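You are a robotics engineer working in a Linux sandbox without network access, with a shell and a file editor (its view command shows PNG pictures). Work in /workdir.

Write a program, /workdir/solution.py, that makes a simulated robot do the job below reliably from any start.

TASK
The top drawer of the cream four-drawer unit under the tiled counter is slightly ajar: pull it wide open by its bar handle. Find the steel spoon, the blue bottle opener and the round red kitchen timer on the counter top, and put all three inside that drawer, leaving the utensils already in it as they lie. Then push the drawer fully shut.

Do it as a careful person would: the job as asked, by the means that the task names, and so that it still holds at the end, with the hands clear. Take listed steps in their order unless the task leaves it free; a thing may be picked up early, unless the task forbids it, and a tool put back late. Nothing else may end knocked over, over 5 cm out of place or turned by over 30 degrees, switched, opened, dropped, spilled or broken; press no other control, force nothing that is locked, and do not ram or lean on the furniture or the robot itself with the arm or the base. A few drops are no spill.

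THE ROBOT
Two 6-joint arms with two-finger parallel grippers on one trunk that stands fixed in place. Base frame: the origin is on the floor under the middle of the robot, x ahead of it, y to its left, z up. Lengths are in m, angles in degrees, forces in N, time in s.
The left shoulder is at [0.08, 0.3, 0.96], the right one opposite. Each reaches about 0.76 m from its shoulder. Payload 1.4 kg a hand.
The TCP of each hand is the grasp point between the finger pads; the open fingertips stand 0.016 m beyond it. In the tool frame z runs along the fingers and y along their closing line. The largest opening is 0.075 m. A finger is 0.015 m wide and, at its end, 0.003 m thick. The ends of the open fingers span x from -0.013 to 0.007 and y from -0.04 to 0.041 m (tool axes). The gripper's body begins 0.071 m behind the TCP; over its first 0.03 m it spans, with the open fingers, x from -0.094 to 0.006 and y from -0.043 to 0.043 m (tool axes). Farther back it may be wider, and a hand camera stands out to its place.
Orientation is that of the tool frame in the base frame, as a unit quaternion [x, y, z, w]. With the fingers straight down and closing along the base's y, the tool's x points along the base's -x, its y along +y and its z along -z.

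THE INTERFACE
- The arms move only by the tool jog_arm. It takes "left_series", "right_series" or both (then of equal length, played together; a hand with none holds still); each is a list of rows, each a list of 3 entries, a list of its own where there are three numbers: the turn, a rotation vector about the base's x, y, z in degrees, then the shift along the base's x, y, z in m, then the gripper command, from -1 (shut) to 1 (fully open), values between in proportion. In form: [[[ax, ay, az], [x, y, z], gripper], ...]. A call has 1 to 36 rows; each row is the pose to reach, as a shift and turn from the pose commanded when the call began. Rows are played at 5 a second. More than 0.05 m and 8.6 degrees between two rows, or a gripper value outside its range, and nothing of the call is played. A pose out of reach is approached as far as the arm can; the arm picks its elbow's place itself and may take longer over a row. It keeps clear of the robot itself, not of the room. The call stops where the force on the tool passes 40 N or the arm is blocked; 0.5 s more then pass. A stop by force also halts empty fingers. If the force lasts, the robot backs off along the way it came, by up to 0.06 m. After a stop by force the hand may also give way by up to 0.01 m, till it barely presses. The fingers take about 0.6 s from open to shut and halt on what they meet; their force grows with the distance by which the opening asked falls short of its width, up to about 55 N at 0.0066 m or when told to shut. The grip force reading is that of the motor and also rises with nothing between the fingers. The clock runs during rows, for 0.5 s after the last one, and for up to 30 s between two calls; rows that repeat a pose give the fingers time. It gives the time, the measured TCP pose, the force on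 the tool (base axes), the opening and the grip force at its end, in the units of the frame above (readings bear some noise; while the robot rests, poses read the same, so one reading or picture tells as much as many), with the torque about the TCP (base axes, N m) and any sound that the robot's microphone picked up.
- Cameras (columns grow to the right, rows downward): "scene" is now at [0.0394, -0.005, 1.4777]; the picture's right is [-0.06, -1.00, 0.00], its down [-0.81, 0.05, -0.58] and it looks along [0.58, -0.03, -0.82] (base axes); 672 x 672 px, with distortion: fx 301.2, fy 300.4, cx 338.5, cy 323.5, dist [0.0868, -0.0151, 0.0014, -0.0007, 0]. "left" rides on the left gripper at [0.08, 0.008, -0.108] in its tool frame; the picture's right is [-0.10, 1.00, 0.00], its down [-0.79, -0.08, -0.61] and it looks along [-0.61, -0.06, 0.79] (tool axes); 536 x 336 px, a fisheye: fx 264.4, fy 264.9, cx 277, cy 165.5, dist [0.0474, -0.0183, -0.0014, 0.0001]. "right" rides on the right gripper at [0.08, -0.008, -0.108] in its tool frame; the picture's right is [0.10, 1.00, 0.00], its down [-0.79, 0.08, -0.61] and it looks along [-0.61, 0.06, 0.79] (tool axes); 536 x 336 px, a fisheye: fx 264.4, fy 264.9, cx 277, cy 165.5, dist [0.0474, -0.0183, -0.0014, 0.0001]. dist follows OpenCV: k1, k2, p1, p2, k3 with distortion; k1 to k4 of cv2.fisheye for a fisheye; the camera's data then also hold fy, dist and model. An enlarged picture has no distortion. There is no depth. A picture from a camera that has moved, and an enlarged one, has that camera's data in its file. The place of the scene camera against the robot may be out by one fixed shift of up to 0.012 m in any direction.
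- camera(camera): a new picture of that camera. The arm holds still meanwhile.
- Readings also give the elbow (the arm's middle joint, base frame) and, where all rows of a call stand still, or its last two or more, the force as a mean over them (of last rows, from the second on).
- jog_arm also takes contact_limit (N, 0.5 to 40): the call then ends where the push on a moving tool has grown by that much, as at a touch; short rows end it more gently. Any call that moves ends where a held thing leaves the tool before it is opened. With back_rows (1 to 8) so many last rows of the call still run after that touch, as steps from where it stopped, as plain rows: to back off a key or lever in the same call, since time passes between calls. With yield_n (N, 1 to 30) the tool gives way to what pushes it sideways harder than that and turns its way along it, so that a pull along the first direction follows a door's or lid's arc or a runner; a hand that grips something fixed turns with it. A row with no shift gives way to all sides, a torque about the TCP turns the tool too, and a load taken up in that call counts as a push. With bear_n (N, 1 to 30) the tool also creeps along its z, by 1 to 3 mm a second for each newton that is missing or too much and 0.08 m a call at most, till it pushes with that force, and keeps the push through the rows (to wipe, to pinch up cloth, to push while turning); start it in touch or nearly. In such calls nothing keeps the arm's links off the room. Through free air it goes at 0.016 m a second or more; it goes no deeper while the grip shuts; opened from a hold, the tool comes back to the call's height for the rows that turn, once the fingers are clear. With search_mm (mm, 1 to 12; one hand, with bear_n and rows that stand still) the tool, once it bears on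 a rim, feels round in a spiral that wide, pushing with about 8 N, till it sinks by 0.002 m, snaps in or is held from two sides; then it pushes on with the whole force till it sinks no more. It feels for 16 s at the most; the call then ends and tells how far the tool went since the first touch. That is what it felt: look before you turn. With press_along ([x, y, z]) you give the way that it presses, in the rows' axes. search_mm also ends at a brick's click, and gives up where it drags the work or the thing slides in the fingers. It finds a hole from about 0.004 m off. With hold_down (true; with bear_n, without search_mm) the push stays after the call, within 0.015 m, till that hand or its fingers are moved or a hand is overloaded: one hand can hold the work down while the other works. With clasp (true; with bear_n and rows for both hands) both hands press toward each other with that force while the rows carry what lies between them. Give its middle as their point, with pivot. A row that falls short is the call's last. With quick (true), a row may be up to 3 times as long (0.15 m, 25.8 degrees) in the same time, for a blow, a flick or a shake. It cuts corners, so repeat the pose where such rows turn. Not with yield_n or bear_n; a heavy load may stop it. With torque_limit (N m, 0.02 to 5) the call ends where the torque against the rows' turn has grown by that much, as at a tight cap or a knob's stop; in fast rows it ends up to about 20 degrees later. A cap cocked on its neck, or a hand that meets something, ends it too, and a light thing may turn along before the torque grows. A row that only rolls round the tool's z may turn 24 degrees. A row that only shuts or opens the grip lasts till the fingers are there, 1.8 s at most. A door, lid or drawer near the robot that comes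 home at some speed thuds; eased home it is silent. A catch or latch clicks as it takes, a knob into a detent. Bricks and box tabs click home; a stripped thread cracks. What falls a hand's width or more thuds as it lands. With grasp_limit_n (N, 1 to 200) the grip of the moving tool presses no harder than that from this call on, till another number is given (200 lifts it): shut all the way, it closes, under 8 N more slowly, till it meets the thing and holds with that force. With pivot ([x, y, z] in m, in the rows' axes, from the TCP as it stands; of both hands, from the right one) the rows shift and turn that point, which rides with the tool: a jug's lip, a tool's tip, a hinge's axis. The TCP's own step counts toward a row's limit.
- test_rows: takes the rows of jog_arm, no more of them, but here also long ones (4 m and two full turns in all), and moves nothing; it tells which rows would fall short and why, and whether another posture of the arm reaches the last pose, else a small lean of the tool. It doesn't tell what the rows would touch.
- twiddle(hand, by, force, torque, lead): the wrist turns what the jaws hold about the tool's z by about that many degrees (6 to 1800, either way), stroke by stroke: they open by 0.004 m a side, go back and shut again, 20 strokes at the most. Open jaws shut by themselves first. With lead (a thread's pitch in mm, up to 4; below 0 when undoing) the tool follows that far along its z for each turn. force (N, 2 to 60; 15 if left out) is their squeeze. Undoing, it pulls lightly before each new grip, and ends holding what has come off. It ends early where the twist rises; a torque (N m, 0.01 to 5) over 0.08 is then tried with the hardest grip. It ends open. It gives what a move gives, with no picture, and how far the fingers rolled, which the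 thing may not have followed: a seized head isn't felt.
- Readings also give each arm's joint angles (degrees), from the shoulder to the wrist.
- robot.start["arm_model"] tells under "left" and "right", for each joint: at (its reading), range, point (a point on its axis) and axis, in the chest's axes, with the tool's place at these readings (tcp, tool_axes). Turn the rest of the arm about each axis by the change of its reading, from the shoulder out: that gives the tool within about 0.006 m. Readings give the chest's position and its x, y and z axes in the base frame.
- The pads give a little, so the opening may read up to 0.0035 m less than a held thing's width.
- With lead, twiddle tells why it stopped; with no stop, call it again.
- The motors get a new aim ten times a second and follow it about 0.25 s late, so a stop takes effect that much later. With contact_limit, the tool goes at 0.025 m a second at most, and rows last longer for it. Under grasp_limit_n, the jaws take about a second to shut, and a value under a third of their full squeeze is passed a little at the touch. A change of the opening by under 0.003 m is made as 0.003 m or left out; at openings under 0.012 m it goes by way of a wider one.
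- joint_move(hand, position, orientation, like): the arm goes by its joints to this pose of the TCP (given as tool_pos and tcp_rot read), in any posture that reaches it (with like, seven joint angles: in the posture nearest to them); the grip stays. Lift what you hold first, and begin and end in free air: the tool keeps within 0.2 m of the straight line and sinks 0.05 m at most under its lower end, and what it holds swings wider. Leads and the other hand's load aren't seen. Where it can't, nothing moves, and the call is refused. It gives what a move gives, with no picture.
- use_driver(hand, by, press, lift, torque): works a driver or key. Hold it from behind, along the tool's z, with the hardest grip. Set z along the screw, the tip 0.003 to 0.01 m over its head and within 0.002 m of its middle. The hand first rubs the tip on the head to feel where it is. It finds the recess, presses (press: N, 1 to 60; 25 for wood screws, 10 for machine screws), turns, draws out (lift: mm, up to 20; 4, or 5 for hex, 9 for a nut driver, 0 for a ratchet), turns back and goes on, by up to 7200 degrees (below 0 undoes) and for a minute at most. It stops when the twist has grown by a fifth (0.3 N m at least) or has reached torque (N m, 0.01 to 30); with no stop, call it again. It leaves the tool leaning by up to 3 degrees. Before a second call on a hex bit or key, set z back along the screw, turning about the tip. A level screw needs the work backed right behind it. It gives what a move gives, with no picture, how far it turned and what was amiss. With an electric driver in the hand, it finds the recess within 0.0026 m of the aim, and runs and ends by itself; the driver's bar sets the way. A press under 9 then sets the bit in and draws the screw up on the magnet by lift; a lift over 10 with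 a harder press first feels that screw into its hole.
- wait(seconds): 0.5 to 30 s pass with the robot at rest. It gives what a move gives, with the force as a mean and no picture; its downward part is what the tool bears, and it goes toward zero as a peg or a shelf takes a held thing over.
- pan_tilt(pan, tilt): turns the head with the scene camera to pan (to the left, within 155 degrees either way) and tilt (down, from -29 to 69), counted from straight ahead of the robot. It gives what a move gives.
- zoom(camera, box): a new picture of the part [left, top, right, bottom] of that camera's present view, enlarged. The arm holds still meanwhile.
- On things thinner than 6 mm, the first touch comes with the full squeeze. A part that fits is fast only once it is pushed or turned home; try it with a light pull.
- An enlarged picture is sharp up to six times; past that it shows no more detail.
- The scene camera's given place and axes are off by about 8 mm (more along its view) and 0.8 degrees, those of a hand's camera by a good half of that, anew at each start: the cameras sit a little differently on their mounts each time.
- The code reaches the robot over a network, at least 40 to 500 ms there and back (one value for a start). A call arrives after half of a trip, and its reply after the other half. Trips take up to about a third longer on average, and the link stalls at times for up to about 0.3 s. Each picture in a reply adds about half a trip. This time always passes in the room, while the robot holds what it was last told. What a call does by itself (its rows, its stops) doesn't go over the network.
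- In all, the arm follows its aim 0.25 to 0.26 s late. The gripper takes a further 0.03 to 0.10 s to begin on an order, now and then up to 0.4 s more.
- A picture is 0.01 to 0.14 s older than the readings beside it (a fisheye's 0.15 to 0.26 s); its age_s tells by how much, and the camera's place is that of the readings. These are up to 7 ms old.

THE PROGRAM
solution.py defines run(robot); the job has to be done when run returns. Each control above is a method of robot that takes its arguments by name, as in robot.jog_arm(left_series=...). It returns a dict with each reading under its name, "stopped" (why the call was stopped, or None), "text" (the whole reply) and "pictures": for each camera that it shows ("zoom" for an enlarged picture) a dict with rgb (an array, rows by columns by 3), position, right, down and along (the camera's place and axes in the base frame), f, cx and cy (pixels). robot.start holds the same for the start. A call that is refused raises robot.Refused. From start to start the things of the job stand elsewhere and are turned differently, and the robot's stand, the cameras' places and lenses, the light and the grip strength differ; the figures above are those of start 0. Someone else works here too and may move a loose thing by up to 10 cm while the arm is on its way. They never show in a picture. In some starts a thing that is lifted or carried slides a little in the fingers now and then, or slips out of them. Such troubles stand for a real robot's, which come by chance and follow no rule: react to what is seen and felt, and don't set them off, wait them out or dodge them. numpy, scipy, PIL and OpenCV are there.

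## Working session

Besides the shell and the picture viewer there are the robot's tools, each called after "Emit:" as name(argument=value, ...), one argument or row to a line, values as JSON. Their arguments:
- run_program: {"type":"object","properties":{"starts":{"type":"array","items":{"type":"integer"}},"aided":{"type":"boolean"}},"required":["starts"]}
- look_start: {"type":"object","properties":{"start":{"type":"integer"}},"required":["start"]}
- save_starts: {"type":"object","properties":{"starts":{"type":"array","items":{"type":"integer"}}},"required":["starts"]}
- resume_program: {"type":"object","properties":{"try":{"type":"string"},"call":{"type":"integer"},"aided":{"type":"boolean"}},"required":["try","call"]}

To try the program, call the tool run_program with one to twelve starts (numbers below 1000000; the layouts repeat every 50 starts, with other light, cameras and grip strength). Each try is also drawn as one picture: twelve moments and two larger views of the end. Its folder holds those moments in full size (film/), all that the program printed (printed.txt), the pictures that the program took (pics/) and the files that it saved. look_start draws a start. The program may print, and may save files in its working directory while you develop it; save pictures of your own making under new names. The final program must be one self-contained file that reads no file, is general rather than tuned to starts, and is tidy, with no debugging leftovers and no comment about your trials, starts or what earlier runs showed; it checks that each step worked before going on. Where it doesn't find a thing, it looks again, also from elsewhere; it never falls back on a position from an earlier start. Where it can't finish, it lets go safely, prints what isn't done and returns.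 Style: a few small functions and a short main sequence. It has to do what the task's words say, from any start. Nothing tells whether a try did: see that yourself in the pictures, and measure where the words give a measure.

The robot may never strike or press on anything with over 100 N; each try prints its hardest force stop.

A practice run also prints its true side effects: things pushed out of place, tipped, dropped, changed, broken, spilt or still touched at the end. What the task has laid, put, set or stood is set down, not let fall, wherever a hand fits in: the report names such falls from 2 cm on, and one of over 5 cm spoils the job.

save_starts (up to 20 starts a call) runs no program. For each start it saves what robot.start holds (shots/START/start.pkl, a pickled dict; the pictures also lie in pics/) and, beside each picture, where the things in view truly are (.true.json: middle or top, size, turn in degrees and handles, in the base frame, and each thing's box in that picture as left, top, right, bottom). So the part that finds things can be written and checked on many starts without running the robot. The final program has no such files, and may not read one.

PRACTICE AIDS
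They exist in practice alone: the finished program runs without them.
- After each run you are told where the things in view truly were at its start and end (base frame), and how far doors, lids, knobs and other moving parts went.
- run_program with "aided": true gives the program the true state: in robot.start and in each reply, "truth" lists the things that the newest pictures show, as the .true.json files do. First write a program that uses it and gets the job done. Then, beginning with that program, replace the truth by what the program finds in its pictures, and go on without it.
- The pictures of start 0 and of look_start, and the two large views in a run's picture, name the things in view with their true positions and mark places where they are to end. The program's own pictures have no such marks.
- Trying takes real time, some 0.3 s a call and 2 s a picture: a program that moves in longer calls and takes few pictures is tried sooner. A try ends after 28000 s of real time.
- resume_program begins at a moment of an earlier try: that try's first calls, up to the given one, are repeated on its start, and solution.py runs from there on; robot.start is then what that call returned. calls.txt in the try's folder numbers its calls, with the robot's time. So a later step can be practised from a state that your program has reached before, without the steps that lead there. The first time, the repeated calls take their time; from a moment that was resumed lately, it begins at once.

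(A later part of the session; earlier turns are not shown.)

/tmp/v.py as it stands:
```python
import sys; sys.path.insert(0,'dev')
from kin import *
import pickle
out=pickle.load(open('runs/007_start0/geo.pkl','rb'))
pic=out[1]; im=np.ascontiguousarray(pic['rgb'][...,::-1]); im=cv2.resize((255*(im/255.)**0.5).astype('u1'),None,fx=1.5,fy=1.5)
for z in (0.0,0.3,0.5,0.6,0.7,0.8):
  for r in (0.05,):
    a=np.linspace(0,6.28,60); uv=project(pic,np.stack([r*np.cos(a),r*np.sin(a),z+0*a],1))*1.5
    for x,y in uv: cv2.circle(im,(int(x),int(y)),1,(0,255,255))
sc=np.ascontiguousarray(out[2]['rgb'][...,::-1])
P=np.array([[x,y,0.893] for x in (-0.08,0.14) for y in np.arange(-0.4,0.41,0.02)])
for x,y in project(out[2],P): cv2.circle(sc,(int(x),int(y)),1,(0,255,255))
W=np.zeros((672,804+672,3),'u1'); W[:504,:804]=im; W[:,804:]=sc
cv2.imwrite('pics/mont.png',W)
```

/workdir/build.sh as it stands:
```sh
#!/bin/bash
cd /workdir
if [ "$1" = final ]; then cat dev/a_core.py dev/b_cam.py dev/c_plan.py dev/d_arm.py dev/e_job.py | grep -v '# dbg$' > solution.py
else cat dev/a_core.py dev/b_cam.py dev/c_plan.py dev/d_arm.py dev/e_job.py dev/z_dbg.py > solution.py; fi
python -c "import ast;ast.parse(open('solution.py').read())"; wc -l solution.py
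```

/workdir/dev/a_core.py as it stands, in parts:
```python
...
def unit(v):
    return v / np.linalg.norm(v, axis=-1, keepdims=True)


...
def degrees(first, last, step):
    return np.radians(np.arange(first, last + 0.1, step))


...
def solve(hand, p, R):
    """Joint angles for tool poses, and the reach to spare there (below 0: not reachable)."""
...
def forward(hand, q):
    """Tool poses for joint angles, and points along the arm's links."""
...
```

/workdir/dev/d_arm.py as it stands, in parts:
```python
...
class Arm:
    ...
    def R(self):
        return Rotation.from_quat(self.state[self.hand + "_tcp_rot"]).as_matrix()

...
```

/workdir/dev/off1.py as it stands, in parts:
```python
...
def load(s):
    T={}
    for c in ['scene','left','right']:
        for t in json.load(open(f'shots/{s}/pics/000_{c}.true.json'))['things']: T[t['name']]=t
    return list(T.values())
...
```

```bash
cd /workdir && cat dev/e_job.py dev/z_dbg.py
```

```text
# ---------------------------------------------------------------- looking

class Eye:
    """The scene camera, and what it has shown of the kitchen."""
    GAZES = (-8, 52), (-28, 48), (8, 58)

    def __init__(self, robot):
        self.robot, self.gaze, self.view, self.kitchen = robot, None, None, None
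        self.error = {COUNTER: np.zeros(3), FLOOR: np.zeros(3)}  # against the right arm, at these two levels

    def gazes(self):
        """Turn the head to one direction after the other, for as long as the caller goes on looking."""
        for gaze in self.GAZES:
            if gaze != self.gaze:
                self.robot.pan_tilt(pan=gaze[0], tilt=gaze[1])
                self.gaze, self.view = gaze, self.robot.camera(camera="scene")["pictures"]["scene"]
            yield

    def picture(self, level, us, vs):
        corners = self.kitchen.point(*grid(us, vs, [level, COUNTER]))
        return shifted(enlarge(self.robot, self.view, corners), self.error[level])

    def calibrate(self, arm, level, target):
        """Compare where the right fingertips are seen and where they are read; False if they are not seen."""
        for _ in self.gazes():
            q = plan_show(self.kitchen, self.view["position"], target)
            if q is None:
                break
            arm.opening = 0.04
            arm.travel(self.kitchen, q)
            arm.play([arm.p] * 2, [arm.R] * 2)
            pic = enlarge(self.robot, self.view, arm.p + np.transpose(grid(*[[-0.05, 0.05]] * 3)))
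            fit, shift = find_fingers(pic, arm.p, arm.R, arm.width, 0.045)
            note('calibrate', level, fit, shift)  # dbg
            arm.rest(self.kitchen)
            if fit > 0.15:
                self.error[level] = shift
                return
        self.error[level] = self.error[COUNTER]

    def find_kitchen(self):
        for _ in self.gazes():
            self.kitchen = find_counter(shifted(self.view, self.error[COUNTER]))
            if self.sees_drawer(COUNTER):
                return self.kitchen
        raise Trouble("the drawer was not found")

    def sees_drawer(self, level):
        kitchen = self.kitchen
        pic = self.picture(level, [-TRAVEL, 0.02], [-0.3, 0.3])
        bar = find_bar(pic, kitchen, DRAWER, np.arange(0.05, TRAVEL, 0.07), 0.05)
        if bar is not None:
            kitchen.origin, kitchen.out = kitchen.point(0, bar[1], 0), BAR_SHUT - bar[0]
        return bar is not None

    def find_drawer(self, level):
        if not any(self.sees_drawer(level) for _ in self.gazes()):
            raise Trouble("the drawer was not found again")

    def in_drawer(self, pic, kind):
        kitchen = self.kitchen
        depth = -kitchen.bar_u - FRONT
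        return find_thing(pic, kind, kitchen.point(-depth / 2, 0, FLOOR), (kitchen.u, kitchen.v), (depth / 2, SIDE))

    def map_drawer(self):
        self.find_drawer(FLOOR)
        pic = self.picture(FLOOR, [self.kitchen.bar_u, 0], [-0.3, 0.3])
        cup = self.in_drawer(pic, CUP)
        if cup:
            self.kitchen.things[CUP] = cup
        self.kitchen.free = map_floor(pic, self.kitchen)

    def find_things(self, kinds):
        """Look for these things on the counter, and in the open drawer. Returns those that are on the counter."""
        kitchen, found = self.kitchen, {}
        for _ in self.gazes():
            for vs in ((-0.66, -0.04), (-0.3, 0.28)):
                missing = [kind for kind in kinds if not found.get(kind)]
                if missing:
                    pic = self.picture(COUNTER, [-0.02, 0.36], vs)
                    middle, reach = kitchen.point(0.17, np.mean(vs), COUNTER), (0.17, np.ptp(vs) / 2)
                    found.update({kind: find_thing(pic, kind, middle, (kitchen.u, kitchen.v), reach) for kind in missing})
            missing = [kind for kind in kinds if not found[kind]]
            if missing and kitchen.free is not None:
                pic = self.picture(FLOOR, [kitchen.bar_u, 0], [-0.3, 0.3])
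                found.update({kind: self.in_drawer(pic, kind) for kind in missing})
            if all(found.values()):
                break
        kitchen.things = {kind: thing for kind, thing in {**kitchen.things, **found}.items() if thing}
        return [thing for thing in found.values() if thing and thing.at[2] > RIM]

    def sees_shut(self):
        for _ in self.gazes():
            bar = find_bar(self.picture(COUNTER, [-0.1, 0.06], [-0.2, 0.2]), self.kitchen, HANDLE, [0.02], 0.008)
            if bar is not None:
                return BAR_SHUT - bar[0] < 0.016
        return False


# ---------------------------------------------------------------- the drawer

def take_bar(arm, kitchen, p, R):
    """Grip the drawer's bar, which is expected at tool pose p, R."""
    across, along = R[:, 1], R[:, 2]
    bar = kitchen.point(kitchen.bar_u, 0, BAR)
    arm.opening = 0.05
    arm.reach(kitchen, p - 0.055 * along, R)
    for deeper in (0.004, 0.018, 0.032):
        fit, shift = locate(arm.look(), placed(HANDLE, bar, turned(kitchen.yaw)), bar, 0.035, pale, [0])
        aim = p + (fit > 0.04) * (shift @ across) * across
        arm.settle(aim - 0.04 * along, R)
        arm.line(aim + deeper * along, R, step=0.008)
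        arm.grip(0)
        note('bar grip', fit, shift @ R, arm.width, (arm.p - p) @ R)  # dbg
        if 0.006 < arm.width < 0.018:
            return
        arm.grip(0.05)
        arm.line(p - 0.055 * along, R)
    raise Trouble("the drawer's bar could not be gripped")


def slide_drawer(arm, kitchen, slide, out):
    """Take the bar, move the drawer to this extension and let go."""
    p, R = slide(kitchen.out)
    take_bar(arm, kitchen, p[0], R[0])
    offset = arm.p - p[0]
    p, R = slide(np.linspace(kitchen.out, out, int(abs(out - kitchen.out) / 0.013) + 2)[1:])
    stopped = arm.play(p + offset, R)
    if not stopped:
        arm.settle(p[-1] + offset, R[-1], within=0.006)
    kitchen.out = out - (arm.p - p[-1] - offset) @ kitchen.u
    note('slid', stopped, out, kitchen.out, arm.width, arm.force)  # dbg
    arm.grip(0.035)
    arm.line(arm.p - 0.045 * arm.R[:, 2])
    arm.rest(kitchen)


def open_drawer(eye, arm):
    """Returns the grip that served for it."""
    kitchen = eye.kitchen
    widest, slide = plan_opening(kitchen)
    for _ in range(3):
        slide_drawer(arm, kitchen, slide, widest)
        eye.find_drawer(COUNTER)
        if kitchen.out > widest - 0.04:
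            return slide
    raise Trouble("the drawer did not come wide open")


def shut_drawer(eye, arms, slide):
    for force in (14, 20, 26):
        eye.find_kitchen() if force == 14 else None
        kitchen = eye.kitchen
        if kitchen.out > 0.09:
            slide_drawer(arms["left"], kitchen, slide, 0.05)
            kitchen = eye.find_kitchen()
        hand, p, R = plan_push(kitchen)
        arm = arms[hand]
        arm.opening = 0
        arm.reach(kitchen, p - (kitchen.out + 0.035) * kitchen.u, R)
        f0 = arm.force  # dbg
        for _ in range(14):
            before = arm.p
            stopped = arm.line(arm.p + 0.012 * kitchen.u, R, step=0.0041)
            note('push', hand, stopped, (arm.p - p) @ kitchen.u, (arm.force - f0) @ kitchen.u)  # dbg
            if stopped or (arm.p - before) @ kitchen.u < 0.003:
                break
        arm.line(p - 0.07 * kitchen.u, R)
        kitchen.out = 0.02
        arm.rest(kitchen)
        if eye.sees_shut():
            return
    raise Trouble("the drawer did not go fully shut")


# ---------------------------------------------------------------- the things

def pick(arm, kitchen, move, trust):
    """Grip a thing and lift it a little. Returns how much higher than planned the tool was read at the grip."""
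    thing, R = move.thing, move.grasp.R
    kind, along, shift = thing.kind, R[:, 2], np.zeros(3)
    p, middle = thing.at + move.grasp.offset, thing.at + kind.grip_height * UP
    arm.opening = kind.opening
    arm.travel(kitchen, solve(arm.hand, p - hover_gaps(kind)[0] * along, R)[0])
    for gap, reach in zip(hover_gaps(kind), (0.03, 0.012)):
        arm.settle(p + shift - gap * along, R)
        pic = arm.look()
        fit, change = locate(pic, placed(thing.parts(), shift, np.eye(3)), middle + shift, reach, kind.colour,
                             (-0.008, 0, 0.008))
        note('hover', kind, fit, change @ R, pic, placed(thing.parts(), shift + change, np.eye(3)))  # dbg
        if fit < kind.fit * trust:
            raise Trouble(f"the {kind.name} is no longer where it was seen")
        shift += change
    if kind is TIMER:
        arm.check(arm.line(p + shift, R, step=0.006, contact_limit=20))
        arm.settle(p + shift, R)
    else:
        arm.check(arm.line(p + shift + 0.012 * UP, R, step=0.01))
        arm.touch_down(p[2] - 0.02)
        arm.grip(kind.width + 0.014)
        arm.touch_down(p[2] - 0.02)
    arm.grip(0)
    higher = arm.p[2] - p[2]
    note('grip', kind, arm.width, (arm.p - p - shift) @ R, higher)  # dbg
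    if not 0.4 * kind.width < arm.width < kind.width + 0.02:
        raise Trouble(f"the grip missed the {kind.name}")
    arm.check(arm.line(arm.p + 0.025 * UP - 0.015 * along, step=0.012))
    return higher


def put(arm, kitchen, move, higher):
    """Carry the held thing to its goal and set it down there."""
    thing, grasp = move.thing, move.grasp
    held = thing.balls() - [*(thing.at + grasp.offset), 0]
    balls = np.r_[hand_balls(thing.kind.width), np.c_[held[:, :3] @ grasp.R, held[:, 3]]]
    p = move.p + higher * UP
    arm.check(arm.follow(plan_route(kitchen, arm.hand, arm.q, solve(arm.hand, p + 0.07 * UP, move.R)[0], balls, thing.kind),
                         step=0.025))
    arm.settle(p + 0.06 * UP, move.R)
    arm.settle(p + 0.025 * UP, move.R)
    arm.touch_down(p[2] - 0.03)
    note('put', thing.kind, arm.width, kitchen.local(arm.p) - kitchen.local(p), move.goal)  # dbg
    if arm.width < 0.4 * thing.kind.width:
        raise Trouble(f"the {thing.kind.name} has slipped out")
    kitchen.things[thing.kind] = move.goal


def let_go(arm, kitchen):
    """Open the fingers a little, draw them up off the thing and take the arm out of the view."""
    across = arm.R[:, 1]
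    arm.grip(max(arm.width + 0.014, arm.opening))
    arm.line(arm.p + 0.025 * unit(UP - across[2] * across), step=0.012)
    arm.line(arm.p + 0.06 * UP)
    arm.rest(kitchen)


def stow_things(eye, arm):
    kitchen, left_over = eye.kitchen, list(WANTED)
    trust = dict.fromkeys(WANTED, 0.6)
    for _ in range(10):
        things = eye.find_things(left_over)
        if not things:
            return
        move = plan_move(kitchen, things)
        if not move:
            return
        kind = move.thing.kind
        try:
            put(arm, kitchen, move, pick(arm, kitchen, move, trust[kind]))
            left_over.remove(kind)
        except Trouble as trouble:
            print(f"Once more: {trouble}.")
            trust[kind] *= 0.6
        let_go(arm, kitchen)
        note('check', eye, kind)  # dbg


def run(robot):
    eye, arms = Eye(robot), {hand: Arm(robot, hand) for hand in MOUNT}
    try:
        for arm in arms.values():
            arm.fold()
        kitchen = eye.find_kitchen()
        eye.find_things(WANTED)
        eye.calibrate(arms["right"], COUNTER, kitchen.point(0.06, -0.35, COUNTER + 0.08))
        kitchen = eye.find_kitchen()
        eye.find_things(WANTED)
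        slide = open_drawer(eye, arms["left"])
        eye.calibrate(arms["right"], FLOOR, kitchen.point(kitchen.bar_u + 0.16, -0.14, 0.88))
        eye.map_drawer()
        stow_things(eye, arms["right"])
        shut_drawer(eye, arms, slide)
    except (Trouble, robot.Refused) as trouble:
        print(f"Not done: {trouble}.")

import pickle,time
LOG=[]; LAST=[None]; CUR={}
class Spy:
    def __init__(s,robot): s._r=robot; s.start=robot.start; s.Refused=robot.Refused
    def __getattr__(s,n):
        f=getattr(s._r,n)
        def g(**kw):
            r=f(**kw); CUR['n']=CUR.get('n',0)+1
            if r.get('truth'): LAST[0]=r['truth']
            if n in('zoom','camera'):
                for c,p in r['pictures'].items(): LOG.append(dict(tag=c,pic=p,truth=LAST[0],n=CUR['n']))
            return r
        return g
OUT=[]
def fmt(a):
    if isinstance(a,Kind): return a.name[:5]
    if isinstance(a,np.ndarray): return str((a*(1e3 if np.abs(a).max()<1.0 else 1)).round().astype(int).tolist()).replace(' ','')
    if isinstance(a,(float,np.floating)): return f'{a:.3f}'
    if isinstance(a,Thing): return f'({fmt(a.at)} y{np.degrees(a.yaw)%360:.0f})'
    return str(a)[:70]
def say(*a): OUT.append(f"{CUR.get('n',0)} "+' '.join(fmt(x) for x in a))
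def seen(kind,fit,thing,pic):
    LOG[-1].setdefault('draw',[]).append((pic,thing.parts(),fit)); say('seen',kind,fit,thing)
def note(tag,*a):
    if tag=='hover': LOG[-1].setdefault('draw',[]).append((a[3],a[4],a[1])); LOG[-1]['kind']=a[0].name; a=a[:3]
    if tag=='packing': a=[f"{m.thing.kind.name[:5]} t{np.degrees(m.grasp.tilt):.0f} l{np.degrees(m.grasp.lean):.0f} c{m.grasp.clear*1e3:.0f} {fmt(m.goal)}" for m in a[0]]
    if tag=='route' and not a[1] and a[2]>0.02: return
    if tag=='check':
        eye,kind=a; k=eye.kitchen; g=k.things.get(kind)
        if g is None or g.at[2]>RIM: return
        t=find_thing(eye.picture(FLOOR,[k.bar_u,0],[-0.3,0.3]),kind,g.at,(k.u,k.v),(0.05,0.05))
        a=(kind,(k.local(g.at)-[k.bar_u,0,0])[:2],t and (k.local(t.at)-k.local(g.at))[:2],t and round((np.degrees(t.yaw-g.yaw)+180)%360-180))
    say(tag,*a)
_run=run
def run(robot):
    try: _run(Spy(robot))
    finally:
        pickle.dump(LOG,open('log.pkl','wb')); open('notes.txt','w').write('\n'.join(OUT)+'\n')
```

```bash
cd /workdir && ./build.sh && ls runs | tail -8 && cat dev/off1.py dev/lib.py dev/truth.py dev/v.py && cat runs/013_start51/notes.txt | cut -c1-200
```

```text
1103 solution.py
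014_start361
014_start51
014_start53
015_start51
016_start105
016_start156
016_start361
016_start53
import json,sys,time
for f in ('a_core','c_plan','truth'): exec(open(f'dev/{f}.py').read())
def note(*a): pass
def load(s):
    T={}
    for c in ['scene','left','right']:
        for t in json.load(open(f'shots/{s}/pics/000_{c}.true.json'))['things']: T[t['name']]=t
    return list(T.values())
def setup(s):
    T=load(s); k=true_kitchen(T); k.out,_=plan_opening(k); k.out-=0.01; k.free=true_free()
    for kind in WANTED:
        th=true_thing(T,kind)
        if th: k.things[kind]=th
    k.things[CUP]=Thing(CUP,k.point(k.bar_u+0.238,-0.16,FLOOR),k.yaw)
    return k
if __name__=='__main__':
  for s in (map(int,sys.argv[1:]) if len(sys.argv)>1 else range(38)):
    k=setup(s); t0=time.time(); out=f'{s:2d} {k.out:.2f}'
    while True:
        todo=[t for t in k.things.values() if t.at[2]>0.85]
        m=plan_move(k,todo)
        if not m: out+=' | NONE '+' '.join(t.kind.name+str(len(plan_grasps(k,t))) for t in todo) if todo else ''; break
        g=m.grasp; l=k.local(m.goal.at); room=floor_room(k,m.goal.kind,m.goal.at[None],np.array([m.goal.yaw]))[0]
        cl=k.clearance('right',solve('right',m.p,m.R)[0],hand_balls(min(m.thing.kind.width+.014,WIDEST)),ignore=m.thing.kind)
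        out+=' | %s t%.0f l%.0f c%.0f > %.2f %.2f y%.0f r%.0f c%.0f'%(m.thing.kind.name[:2],np.degrees(g.tilt),np.degrees(g.lean),g.clear*1e3,l[0]-k.bar_u,l[1],np.degrees(m.goal.yaw-k.yaw)%360,room*1e3,cl*1e3)
        k.things[m.thing.kind]=m.goal
    print(out,round(time.time()-t0),flush=True)
import sys,pickle,glob,re,time
for f in ('a_core','b_cam','truth'): exec(open(f'dev/{f}.py').read())
def tile(ims,cols,out='pics/mont.png',scale=1):
    h=max(m.shape[0] for m in ims); w=max(m.shape[1] for m in ims)
    W=np.zeros((h*((len(ims)+cols-1)//cols),w*cols,3),'u1')
    for i,m in enumerate(ims): W[h*(i//cols):h*(i//cols)+m.shape[0],w*(i%cols):w*(i%cols)+m.shape[1]]=m if m.ndim==3 else m[...,None]
    if scale!=1: W=cv2.resize(W,None,fx=scale,fy=scale,interpolation=cv2.INTER_AREA)
    cv2.imwrite(out,W[...,::-1])
def label(im,t,y=14):
    im=np.ascontiguousarray(im); cv2.putText(im,t,(3,y),0,0.5,(0,0,0),3); cv2.putText(im,t,(3,y),0,0.5,(255,255,0)); return im
def logs(pat='0'):
    for f in sorted(glob.glob(f'runs/{pat}*/log.pkl')):
        yield f.split('/')[1],pickle.load(open(f,'rb'))
def gridrect(pic,o,a,b,ra,rb,res=0.0003,g=0.01):
    A=np.arange(*ra,res); B=np.arange(*rb,res)
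    uv=project(pic,o+A[None,:,None]*a+B[:,None,None]*b).astype('f4')
    im=cv2.remap(np.ascontiguousarray(pic['rgb']),uv[...,0],uv[...,1],cv2.INTER_CUBIC)
    for k in np.arange(np.ceil(ra[0]/g),ra[1]/g):
        x=min(int((k*g-ra[0])/res),im.shape[1]-1); im[::4,x]=(255,0,255); cv2.putText(im,f'{k*g*100:.0f}',(x+2,12),0,0.35,(255,0,255))
    for k in np.arange(np.ceil(rb[0]/g),rb[1]/g):
        y=min(int((k*g-rb[0])/res),im.shape[0]-1); im[y,::4]=(255,0,255); cv2.putText(im,f'{k*g*100:.0f}',(2,y+12),0,0.35,(255,0,255))
    return im
def draw(im,pic,parts,c=(0,255,0)):
    for pts,_ in parts: cv2.polylines(im,[cv2.convexHull(np.int32(16*project(pic,pts)))],True,c,1,cv2.LINE_AA,4)

SEEN=[]
def seen(kind,fit,thing,pic): SEEN.append((kind.name,fit,thing))
NOTES=[]
def note(*a): NOTES.append(a)
GRIP_SHIFT = {'bottle opener': -0.002, 'spoon': 0.008, 'measuring cup': -0.0435}
def true_kitchen(truth):
    t = [t for t in truth if t['name'] == 'top drawer'][0]
    a = unit(np.array(t['axis'], float)); yaw = np.arctan2(-a[1], -a[0])
    H = np.array(t['handles'][0]) * [1, 1, 0]
    return Kitchen(H - a * (t['now'] - BAR_SHUT), yaw, t['now'])
def true_thing(truth, kind):
    for t in truth:
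        if t['name'] == {'timer': 'kitchen timer', 'bottle opener': 'bottle opener', 'measuring cup': 'measuring cup', 'spoon': 'steel spoon'}[kind.name]:
            yaw = np.radians(t['yaw']); c = np.array(t['centre']); c[2] = COUNTER if c[2] > 0.88 else FLOOR
            return Thing(kind, c + GRIP_SHIFT.get(kind.name, 0) * heading(yaw), yaw)
def true_free():
    C = Kitchen.CELL
    m = np.zeros((int((BACK - FRONT) / C), int(2 * SIDE / C)), bool)
    for u0, u1, v0, v1 in [(.136, .27, .158, .182), (.27, .426, .142, .198), (.148, .31, .072, .088), (.31, .414, .053, .107), (.131, .35, -.007, .007), (.35, .43, -.024, .024), (.211, .3, -.075, -.065), (.3, .351, -.085, -.055)]:
        m[int((u0 - FRONT) / C):int((u1 - FRONT) / C), int((v0 + SIDE) / C):int((v1 + SIDE) / C)] = 1
    return ndimage.distance_transform_edt(~m) * C
# usage: v.py run n1 n2 ... | hover | all
exec(open('dev/lib.py').read())
ims=[]
for n,L in logs(sys.argv[1]):
    for e in L:
        if str(e['n']) in sys.argv[2:] or ('hover' in sys.argv and 'kind' in e) or e.get('kind','--')[:2] in sys.argv[2:]:
            im=e['pic']['rgb'].copy(); t=f"{n[4:]} #{e['n']}"
            for pic,parts,fit in e.get('draw',[]): draw(im,pic,parts); t+=f' {fit:.2f}'
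            ims.append(label(im,t))
tile(ims,3,scale=0.8 if ims[0].shape[0]>400 else 1)
7 bar 0.461 [-48,17,789]
8 seen spoon 0.484 ([462,-379,900] y120)
8 seen bottl 0.447 ([569,-214,900] y344)
8 seen timer 0.561 ([667,-176,900] y0)
11 calibrate 0.900 0.389 [-8,-2,-6]
13 bar 0.397 [-25,13,789]
14 seen spoon 0.507 ([475,-381,900] y120)
14 seen bottl 0.445 ([582,-214,900] y344)
14 seen timer 0.587 ([684,-176,900] y0)
20 hand left 0.174 [-4,2,-2]
24 bar grip 0.212 [-4,8,-2] 0.011 [0,3,2]
26 slid None 0.460 0.460 0.011 [4,-3,-2]
30 bar 0.567 [-460,-2,789]
33 calibrate 0.754 0.366 [-3,-13,-3]
35 bar 0.569 [-471,1,789]
36 seen measu 0.619 ([454,90,754] y315)
37 seen spoon 0.508 ([474,-380,900] y120)
37 seen bottl 0.447 ([582,-214,900] y344)
37 seen timer 0.592 ([684,-176,900] y0)
37 packing spoon t15 l0 c21 ([388,130,754] y264) bottl t35 l-5 c18 ([567,-30,754] y54) timer t48 l0 c16 ([457,220,754] y34)
40 hand right 0.143 [-5,4,-3]
40 hover spoon 0.540 [-5,8,-11]
42 hand right 0.144 [-5,4,-3]
42 hover spoon 0.589 [-1,0,0]
44 touch -0.018 [-4,2,0]
45 touch -0.005 [4,0,6]
47 touch -0.000 [4,0,8]
48 grip spoon 0.008 [-1,7,9] 0.005
49 route right spoon 0.018
56 touch -0.014 [0,1,1]
57 touch -0.006 [-2,-3,2]
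57 put spoon 0.008 [0,0,5] ([388,130,754] y264)
62 seen spoon 0.631 ([405,111,754] y270)
62 check spoon [172,-179] [25,-1] 6
63 seen bottl 0.444 ([582,-214,900] y344)
63 seen timer 0.593 ([684,-176,900] y0)
63 packing bottl t35 l-5 c18 ([567,-30,754] y54) timer t48 l0 c16 ([457,220,754] y34)
66 hand right 0.089 [-1,6,-1]
66 hover bottl 0.209 [-15,24,1]
69 hand right 0.100 [-6,5,-4]
69 hover bottl 0.301 [4,-6,3]
71 touch -0.001 [3,2,5]
73 touch -0.000 [5,2,7]
74 grip bottl 0.017 [-6,1,-9] 0.011
75 route right bottl -0.002
80 touch -0.017 [-1,0,2]
81 touch -0.006 [0,0,4]
81 put bottl 0.017 [1,6,2] ([567,-30,754] y54)
86 seen bottl 0.282 ([563,-44,754] y57)
86 check bottl [412,-163] [7,-12] 3
87 seen timer 0.587 ([684,-176,900] y0)
87 packing timer t48 l0 c19 ([457,220,754] y34)
92 hand right 0.141 [-7,2,-5]
92 hover timer 0.406 [-18,16,0]
95 hand right 0.142 [-7,2,-5]
95 hover timer 0.409 [2,5,1]
97 grip timer 0.060 [0,-1,1] 0.010
98 route right timer 0.018
107 touch 0.000 [-1,-1,8]
107 put timer 0.060 [-3,12,43] ([457,220,754] y34)
112 seen timer 0.558 ([474,213,754] y0)
112 check timer [156,-67] [17,8] -34
113 bar 0.581 [-460,10,789]
116 hand left 0.201 [-4,2,-2]
120 bar grip 0.288 [2,-4,1] 0.011 [4,-1,5]
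121 slid None 0.050 0.055 0.011 [-13,5,4]
125 bar 0.434 [-26,12,789]
128 push left None -0.059 -1.783
129 push left None -0.048 -5.798
130 push left None -0.035 -2.063
131 push left None -0.020 5.003
132 push left None -0.017 -20.934
133 push left stopped in row 2 (left hand): the force on the tool passed its limit a -0.018 8.952
136 bar 0.482 [8,0,789]
```

```bash
cd /workdir && cat dev/exp7.py dev/t10.py dev/t11.py
```

```text
def job(robot):
    eye, arms = Eye(robot), {hand: Arm(robot, hand) for hand in MOUNT}
    for arm in arms.values(): arm.fold()
    k = eye.find_kitchen(); eye.find_things(WANTED); arm=arms['right']
    eye.calibrate(arm, COUNTER, k.point(0.06, -0.35, COUNTER + 0.08))
    k = eye.find_kitchen(); eye.find_things(WANTED)
    th=k.things[TIMER]; g=plan_grasps(k,th)[0]
    try: pick(arm,k,Move(th,g,None,None,None,0),0.3)
    except Trouble as e: print(e,arm.force,solve('right',arm.p,arm.R)[1])
    del k.things[TIMER]
    arm.line(arm.p+0.05*UP)
    balls=np.r_[hand_balls(0.062),[[0,0,0,0.05]]]
    rng=np.random.default_rng(1); D=[]
    for i in range(44):
        while True:
            if i<20: p=k.point(rng.uniform(0.02,0.25),rng.uniform(-0.55,-0.15),rng.uniform(0.97,1.02))
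            else: p=k.point(rng.uniform(-0.36,-0.1),rng.uniform(-0.23,0),rng.uniform(0.77,0.9))
            R=orient(rng.uniform(-2,2),np.radians(rng.uniform(-10,55)),np.radians(rng.uniform(-25,25)))
            q,spare=solve('right',p,R)
            if spare>0.003 and k.clearance('right',q,balls)>0.035: break
        st=arm.follow(plan_route(k,'right',arm.q,q,balls))
        if st: print(st[:80],arm.force,solve('right',arm.p,arm.R)[1]); continue
        arm.settle(p,R,0.004); arm.play([arm.p]*2,[arm.R]*2)
        r=dict(arm.state,truth=robot.camera(camera='right')['truth'])
        D.append(dict(p=np.array(r['right_tool_pos']),rot=r['right_tcp_rot'],j=r['right_joint angles'],w=r['right_width'],f=r['right_contact_force'],truth=[t for t in r['truth'] if t['name'] in('kitchen timer','dial')]))
    arm.travel(k,np.radians([0,-10,100,70,0,0])); robot.pan_tilt(pan=150,tilt=0)
    pickle.dump(D,open('arm.pkl','wb'))
_run=job
exec(open('dev/lib.py').read())
from scipy.optimize import least_squares
np.set_printoptions(precision=1,suppress=True,linewidth=200)
def fk(q): 
    p,R,l=forward('right',q); return p,R,l
def torque(q):
    # gravity torque per joint with rough masses
    def U(q):
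        p,R,l=fk(q); a=MOUNT['right'][2]
        return 1.2*(l[...,0,2]+a)/2+1.0*(l[...,0,2]+l[...,3,2])/2+0.4*l[...,3,2]+0.4*l[...,4,2]+0.8*(p-0.1*R[...,2]-0.03*R[...,0])[...,2]+0.1*p[...,2]
    return np.stack([(U(q+1e-4*np.eye(6)[i])-U(q))/1e-4*9.81 for i in range(6)],-1)
for f in sorted(glob.glob('runs/01[56]*/arm.pkl')):
    D=[d for d in pickle.load(open(f,'rb')) if any(t['name']=='kitchen timer' for t in d['truth']) and d['w']>0.05]
    P=np.array([d['p'] for d in D]); R=Rotation.from_quat([d['rot'] for d in D]).as_matrix(); q,sp=solve('right',P,R)
    T=np.array([[t['centre'] for t in d['truth'] if t['name']=='kitchen timer'][0] for d in D]); tau=torque(q); F=np.array([d['f'] for d in D])
    def model(x,use):
        dq=x[3:9]*use[0]-tau*x[9:15]*use[1]-np.sign(tau)*x[15:21]*use[2]
        p,S,_=fk(q+dq); return p+S@x[:3]
    print(f,len(D))
    for use in ([0,0,0],[1,0,0],[0,1,0],[1,1,0],[1,1,1]):
        r=least_squares(lambda x:np.r_[(model(x,use)-T).ravel()*1e3,x[3:9]/0.05,x[9:15]/0.02,x[15:]/0.02],np.zeros(21),loss='soft_l1',f_scale=2)
        res=(model(r.x,use)-T)*1e3
        print('  ',use,'rms',np.sqrt((res**2).mean(0)),'hold',r.x[:3]*1e3,'off',np.degrees(r.x[3:9]),'comp',np.degrees(r.x[9:15]),*(['lash',np.degrees(r.x[15:])] if use[2] else []))
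    o=np.argsort(sp); print('   spare',(sp[o]*1e3)[:12],'\n   F',np.linalg.norm(F[o],axis=1)[:12], 'tau',np.abs(tau).mean(0))
    sg=np.sign(np.diff(q,axis=0,prepend=q[:1]))
    def model2(x):
        p,S,_=fk(q+x[3:9]-sg*x[9:15]); return p+S@x[:3]
    r=least_squares(lambda x:np.r_[(model2(x)-T).ravel()*1e3,x[3:9]/0.05,x[9:15]/0.02],np.zeros(15),loss='soft_l1',f_scale=2)
    res=(T-model2(r.x))*1e3
    print('   DIR rms',np.sqrt((res**2).mean(0)),'hold',r.x[:3]*1e3,'off',np.degrees(r.x[3:9]),'lash',np.degrees(r.x[9:]))
    r=least_squares(lambda x:np.r_[(model(x,[1,0,0])-T).ravel()*1e3,x[3:9]/0.05,x[9:15]/0.02,x[15:]/0.02],np.zeros(21),loss='soft_l1',f_scale=2)
    res=(T-model(r.x,[1,0,0]))*1e3; side=(res*heading(q[:,0]+np.pi/2)).sum(1)
    print('   side',' '.join(f'{a:.0f}{"+" if s>0 else "-"}' for a,s in zip(side,sg[:,0])))
    print('   toolz',' '.join(f'{a:.0f}' for a in np.einsum('ni,ni->n',res,R[:,:,2])))
exec(open('dev/lib.py').read())
from scipy.optimize import least_squares
np.set_printoptions(precision=1,suppress=True,linewidth=200)
for f in sorted(glob.glob('runs/01[56]*/arm.pkl')):
    D=[d for d in pickle.load(open(f,'rb')) if any(t['name']=='kitchen timer' for t in d['truth']) and d['w']>0.05]
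    P=np.array([d['p'] for d in D]); R=Rotation.from_quat([d['rot'] for d in D]).as_matrix(); q,sp=solve('right',P,R)
    T=np.array([[t['centre'] for t in d['truth'] if t['name']=='kitchen timer'][0] for d in D])
    J=np.array([d['j'] for d in D]); 
    print(f,'q vs read',(np.degrees(q)-J[:,[0,1,3,4,5,6]]).mean(0),(np.degrees(q)-J[:,[0,1,3,4,5,6]]).std(0))
    t=np.linspace(0,1,len(D))[:,None]
    def model(x,use):
        d=q-q.mean(0); p,S,_=forward('right',q+x[3:9]+use[0]*x[9:15]*d+use[1]*x[15:21]*d*d)
        return p+np.einsum('nij,nj->ni',S,x[:3]+t*x[21:24]*use[2])+use[3]*x[24:27]
    for use in ([1,0,0,0],[0,0,1,1],[1,0,1,0],[1,1,1,0]):
        r=least_squares(lambda x:np.r_[(model(x,use)-T).ravel()*1e3,x[3:9]/0.03,x[9:21]/0.03,x[21:]/0.01],np.zeros(27),loss='soft_l1',f_scale=2)
        res=(model(r.x,use)-T)*1e3
        print('  ',use,'rms',np.sqrt((res**2).mean(0)),'hold',r.x[:3]*1e3,'off',np.degrees(r.x[3:9]),'gain%',r.x[9:15]*100,'drift',r.x[21:24]*1e3,*([r.x[24:]*1e3] if use[3] else []),*([r.x[15:21]*100] if use[1] else []))
```

```bash
cd /workdir && python dev/t11.py 2>&1 | grep -v "^   \[1" | cut -c1-230; python - <<'E'
import pickle
D=pickle.load(open('runs/015_start51/arm.pkl','rb'))
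print(D[3])
E
ls runs/013_start51; cat runs/013_start51/printed.txt
```

```text
runs/015_start51/arm.pkl q vs read [  0.    0.1  -0.1   0.1 -87.    0. ] [ 0.1  0.1  0.2  0.1 48.   0.1]
   [0, 0, 1, 1] rms [1.1 1.2 1.5] hold [ 6.7 -2.7 -9.9] off [-0.3  0.8 -0.4  5.6 -0.4  0. ] gain% [-0.  0.  0. -0.  0.  0.] drift [3.8 1.4 1.3] [19.6  4.4 -3.3]
runs/016_start105/arm.pkl q vs read [  0.    0.1  -0.2   0.1 -81.1   0. ] [ 0.1  0.1  0.2  0.1 39.7  0.1]
   [0, 0, 1, 1] rms [0.7 0.8 1.1] hold [3.9 1.6 8. ] off [-0.2  0.6  0.2  2.7  0.1  0. ] gain% [-0.  0.  0. -0.  0.  0.] drift [2.8 0.4 3.8] [11.1 -1.2  0.7]
runs/016_start156/arm.pkl q vs read [ -0.    0.1  -0.1   0.1 -84.4   0. ] [ 0.1  0.1  0.2  0.1 43.7  0.1]
   [0, 0, 1, 1] rms [1.1 1.2 2.3] hold [1.9 1.3 6.6] off [ 0.2  1.1  0.3 -0.2 -1.6 -0. ] gain% [ 0. -0. -0. -0. -0. -0.] drift [11.4 -0.2 11.9] [0.3 2.6 6.6]
runs/016_start361/arm.pkl q vs read [  0.    0.1  -0.1   0.  -82.5   0. ] [ 0.1  0.1  0.1  0.1 40.5  0.1]
   [0, 0, 1, 1] rms [1.1 1.5 2.6] hold [ 3.7 -0.3 -9.8] off [ 0.3  0.5 -0.1  0.5 -1.6  0. ] gain% [-0.  0.  0. -0.  0.  0.] drift [12.   1.8 30.8] [0.9 1.9 1.1]
runs/016_start53/arm.pkl q vs read [  0.    0.1  -0.2   0.1 -89.3   0. ] [ 0.1  0.1  0.2  0.1 45.9  0.1]
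   [0, 0, 1, 1] rms [1.4 1.  1. ] hold [-6.2  2.1  7.6] off [ 0.3  0.8 -0.1  5.9 -0.1  0. ] gain% [ 0. -0.  0.  0.  0.  0.] drift [2.5 0.4 1.6] [22.4 -3.7 -2.9]
{'p': array([ 0.4784, -0.2713,  0.988 ]), 'rot': [-0.681, 0.695, -0.033, 0.229], 'j': [4.2, 12.3, 0.0, 91.7, 52.9, 76.1, -81.8], 'w': 0.0602, 'f': [4.2, 1.6, -0.6], 'truth': [{'name': 'kitchen timer', 'centre': [0.477, -0.279, 0.982], 'size': [0.062, 0.062, 0.034], 'yaw': -84.0, 'tilt': 28, 'foot_top_z': [0.947, 1.016]}, {'name': 'dial', 'centre': [0.469, -0.267, 1.009], 'moves': 'turns', 'axis': [0.25, -0.4, -0.88], 'pivot': [0.472, -0.27, 1.001], 'now': 0.0, 'shut_open': [0.0, 355.0]}]}
calls.txt
film
film.png
log.pkl
notes.txt
pics
printed.txt
solution.py
```

```bash
cd /workdir && cat > dev/t12.py <<'E'
exec(open('dev/lib.py').read())
from scipy.optimize import least_squares
np.set_printoptions(precision=1,suppress=True,linewidth=200)
for f in sorted(glob.glob('runs/01[56]*/arm.pkl')):
    D=[d for d in pickle.load(open(f,'rb')) if len(d['truth'])==2 and d['w']>0.05]
    P=np.array([d['p'] for d in D]); R=Rotation.from_quat([d['rot'] for d in D]).as_matrix(); q,sp=solve('right',P,R)
    A=unit(np.array([d['truth'][1]['axis'] for d in D])); t=np.linspace(0,1,len(D))[:,None]
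    def model(x,use):
        d=np.zeros(6); d[[3,4]]=x[:2]*use
        S=forward('right',q+d)[1]; return unit(np.einsum('nij,nj->ni',S,x[2:5]+t*x[5:8]))
    for use in (0,1):
        r=least_squares(lambda x:np.r_[(model(x,use)-A).ravel(),1e-3*x[5:]],np.r_[0,0,R[0].T@A[0],0,0,0]); print(f,len(D),use,np.degrees(r.x[:2]),'rms deg',np.degrees(np.sqrt((r.fun**2).mean())).round(2))
E
python dev/t12.py
```

```text
runs/015_start51/arm.pkl 43 0 [ 0. -0.] rms deg 2.05
runs/015_start51/arm.pkl 43 1 [ 4.6 -0.9] rms deg 0.4
runs/016_start105/arm.pkl 44 0 [   0.  -320.2] rms deg 1.11
runs/016_start105/arm.pkl 44 1 [ 2.8 -0.3] rms deg 0.28
runs/016_start156/arm.pkl 44 0 [  0. 211.] rms deg 0.9
runs/016_start156/arm.pkl 44 1 [ 0.5 -0.9] rms deg 0.81
runs/016_start361/arm.pkl 39 0 [ 0.  -3.5] rms deg 1.05
runs/016_start361/arm.pkl 39 1 [ 0. -1.] rms deg 0.96
runs/016_start53/arm.pkl 42 0 [0. 0.] rms deg 2.38
runs/016_start53/arm.pkl 42 1 [ 5.6 -0. ] rms deg 0.27
```

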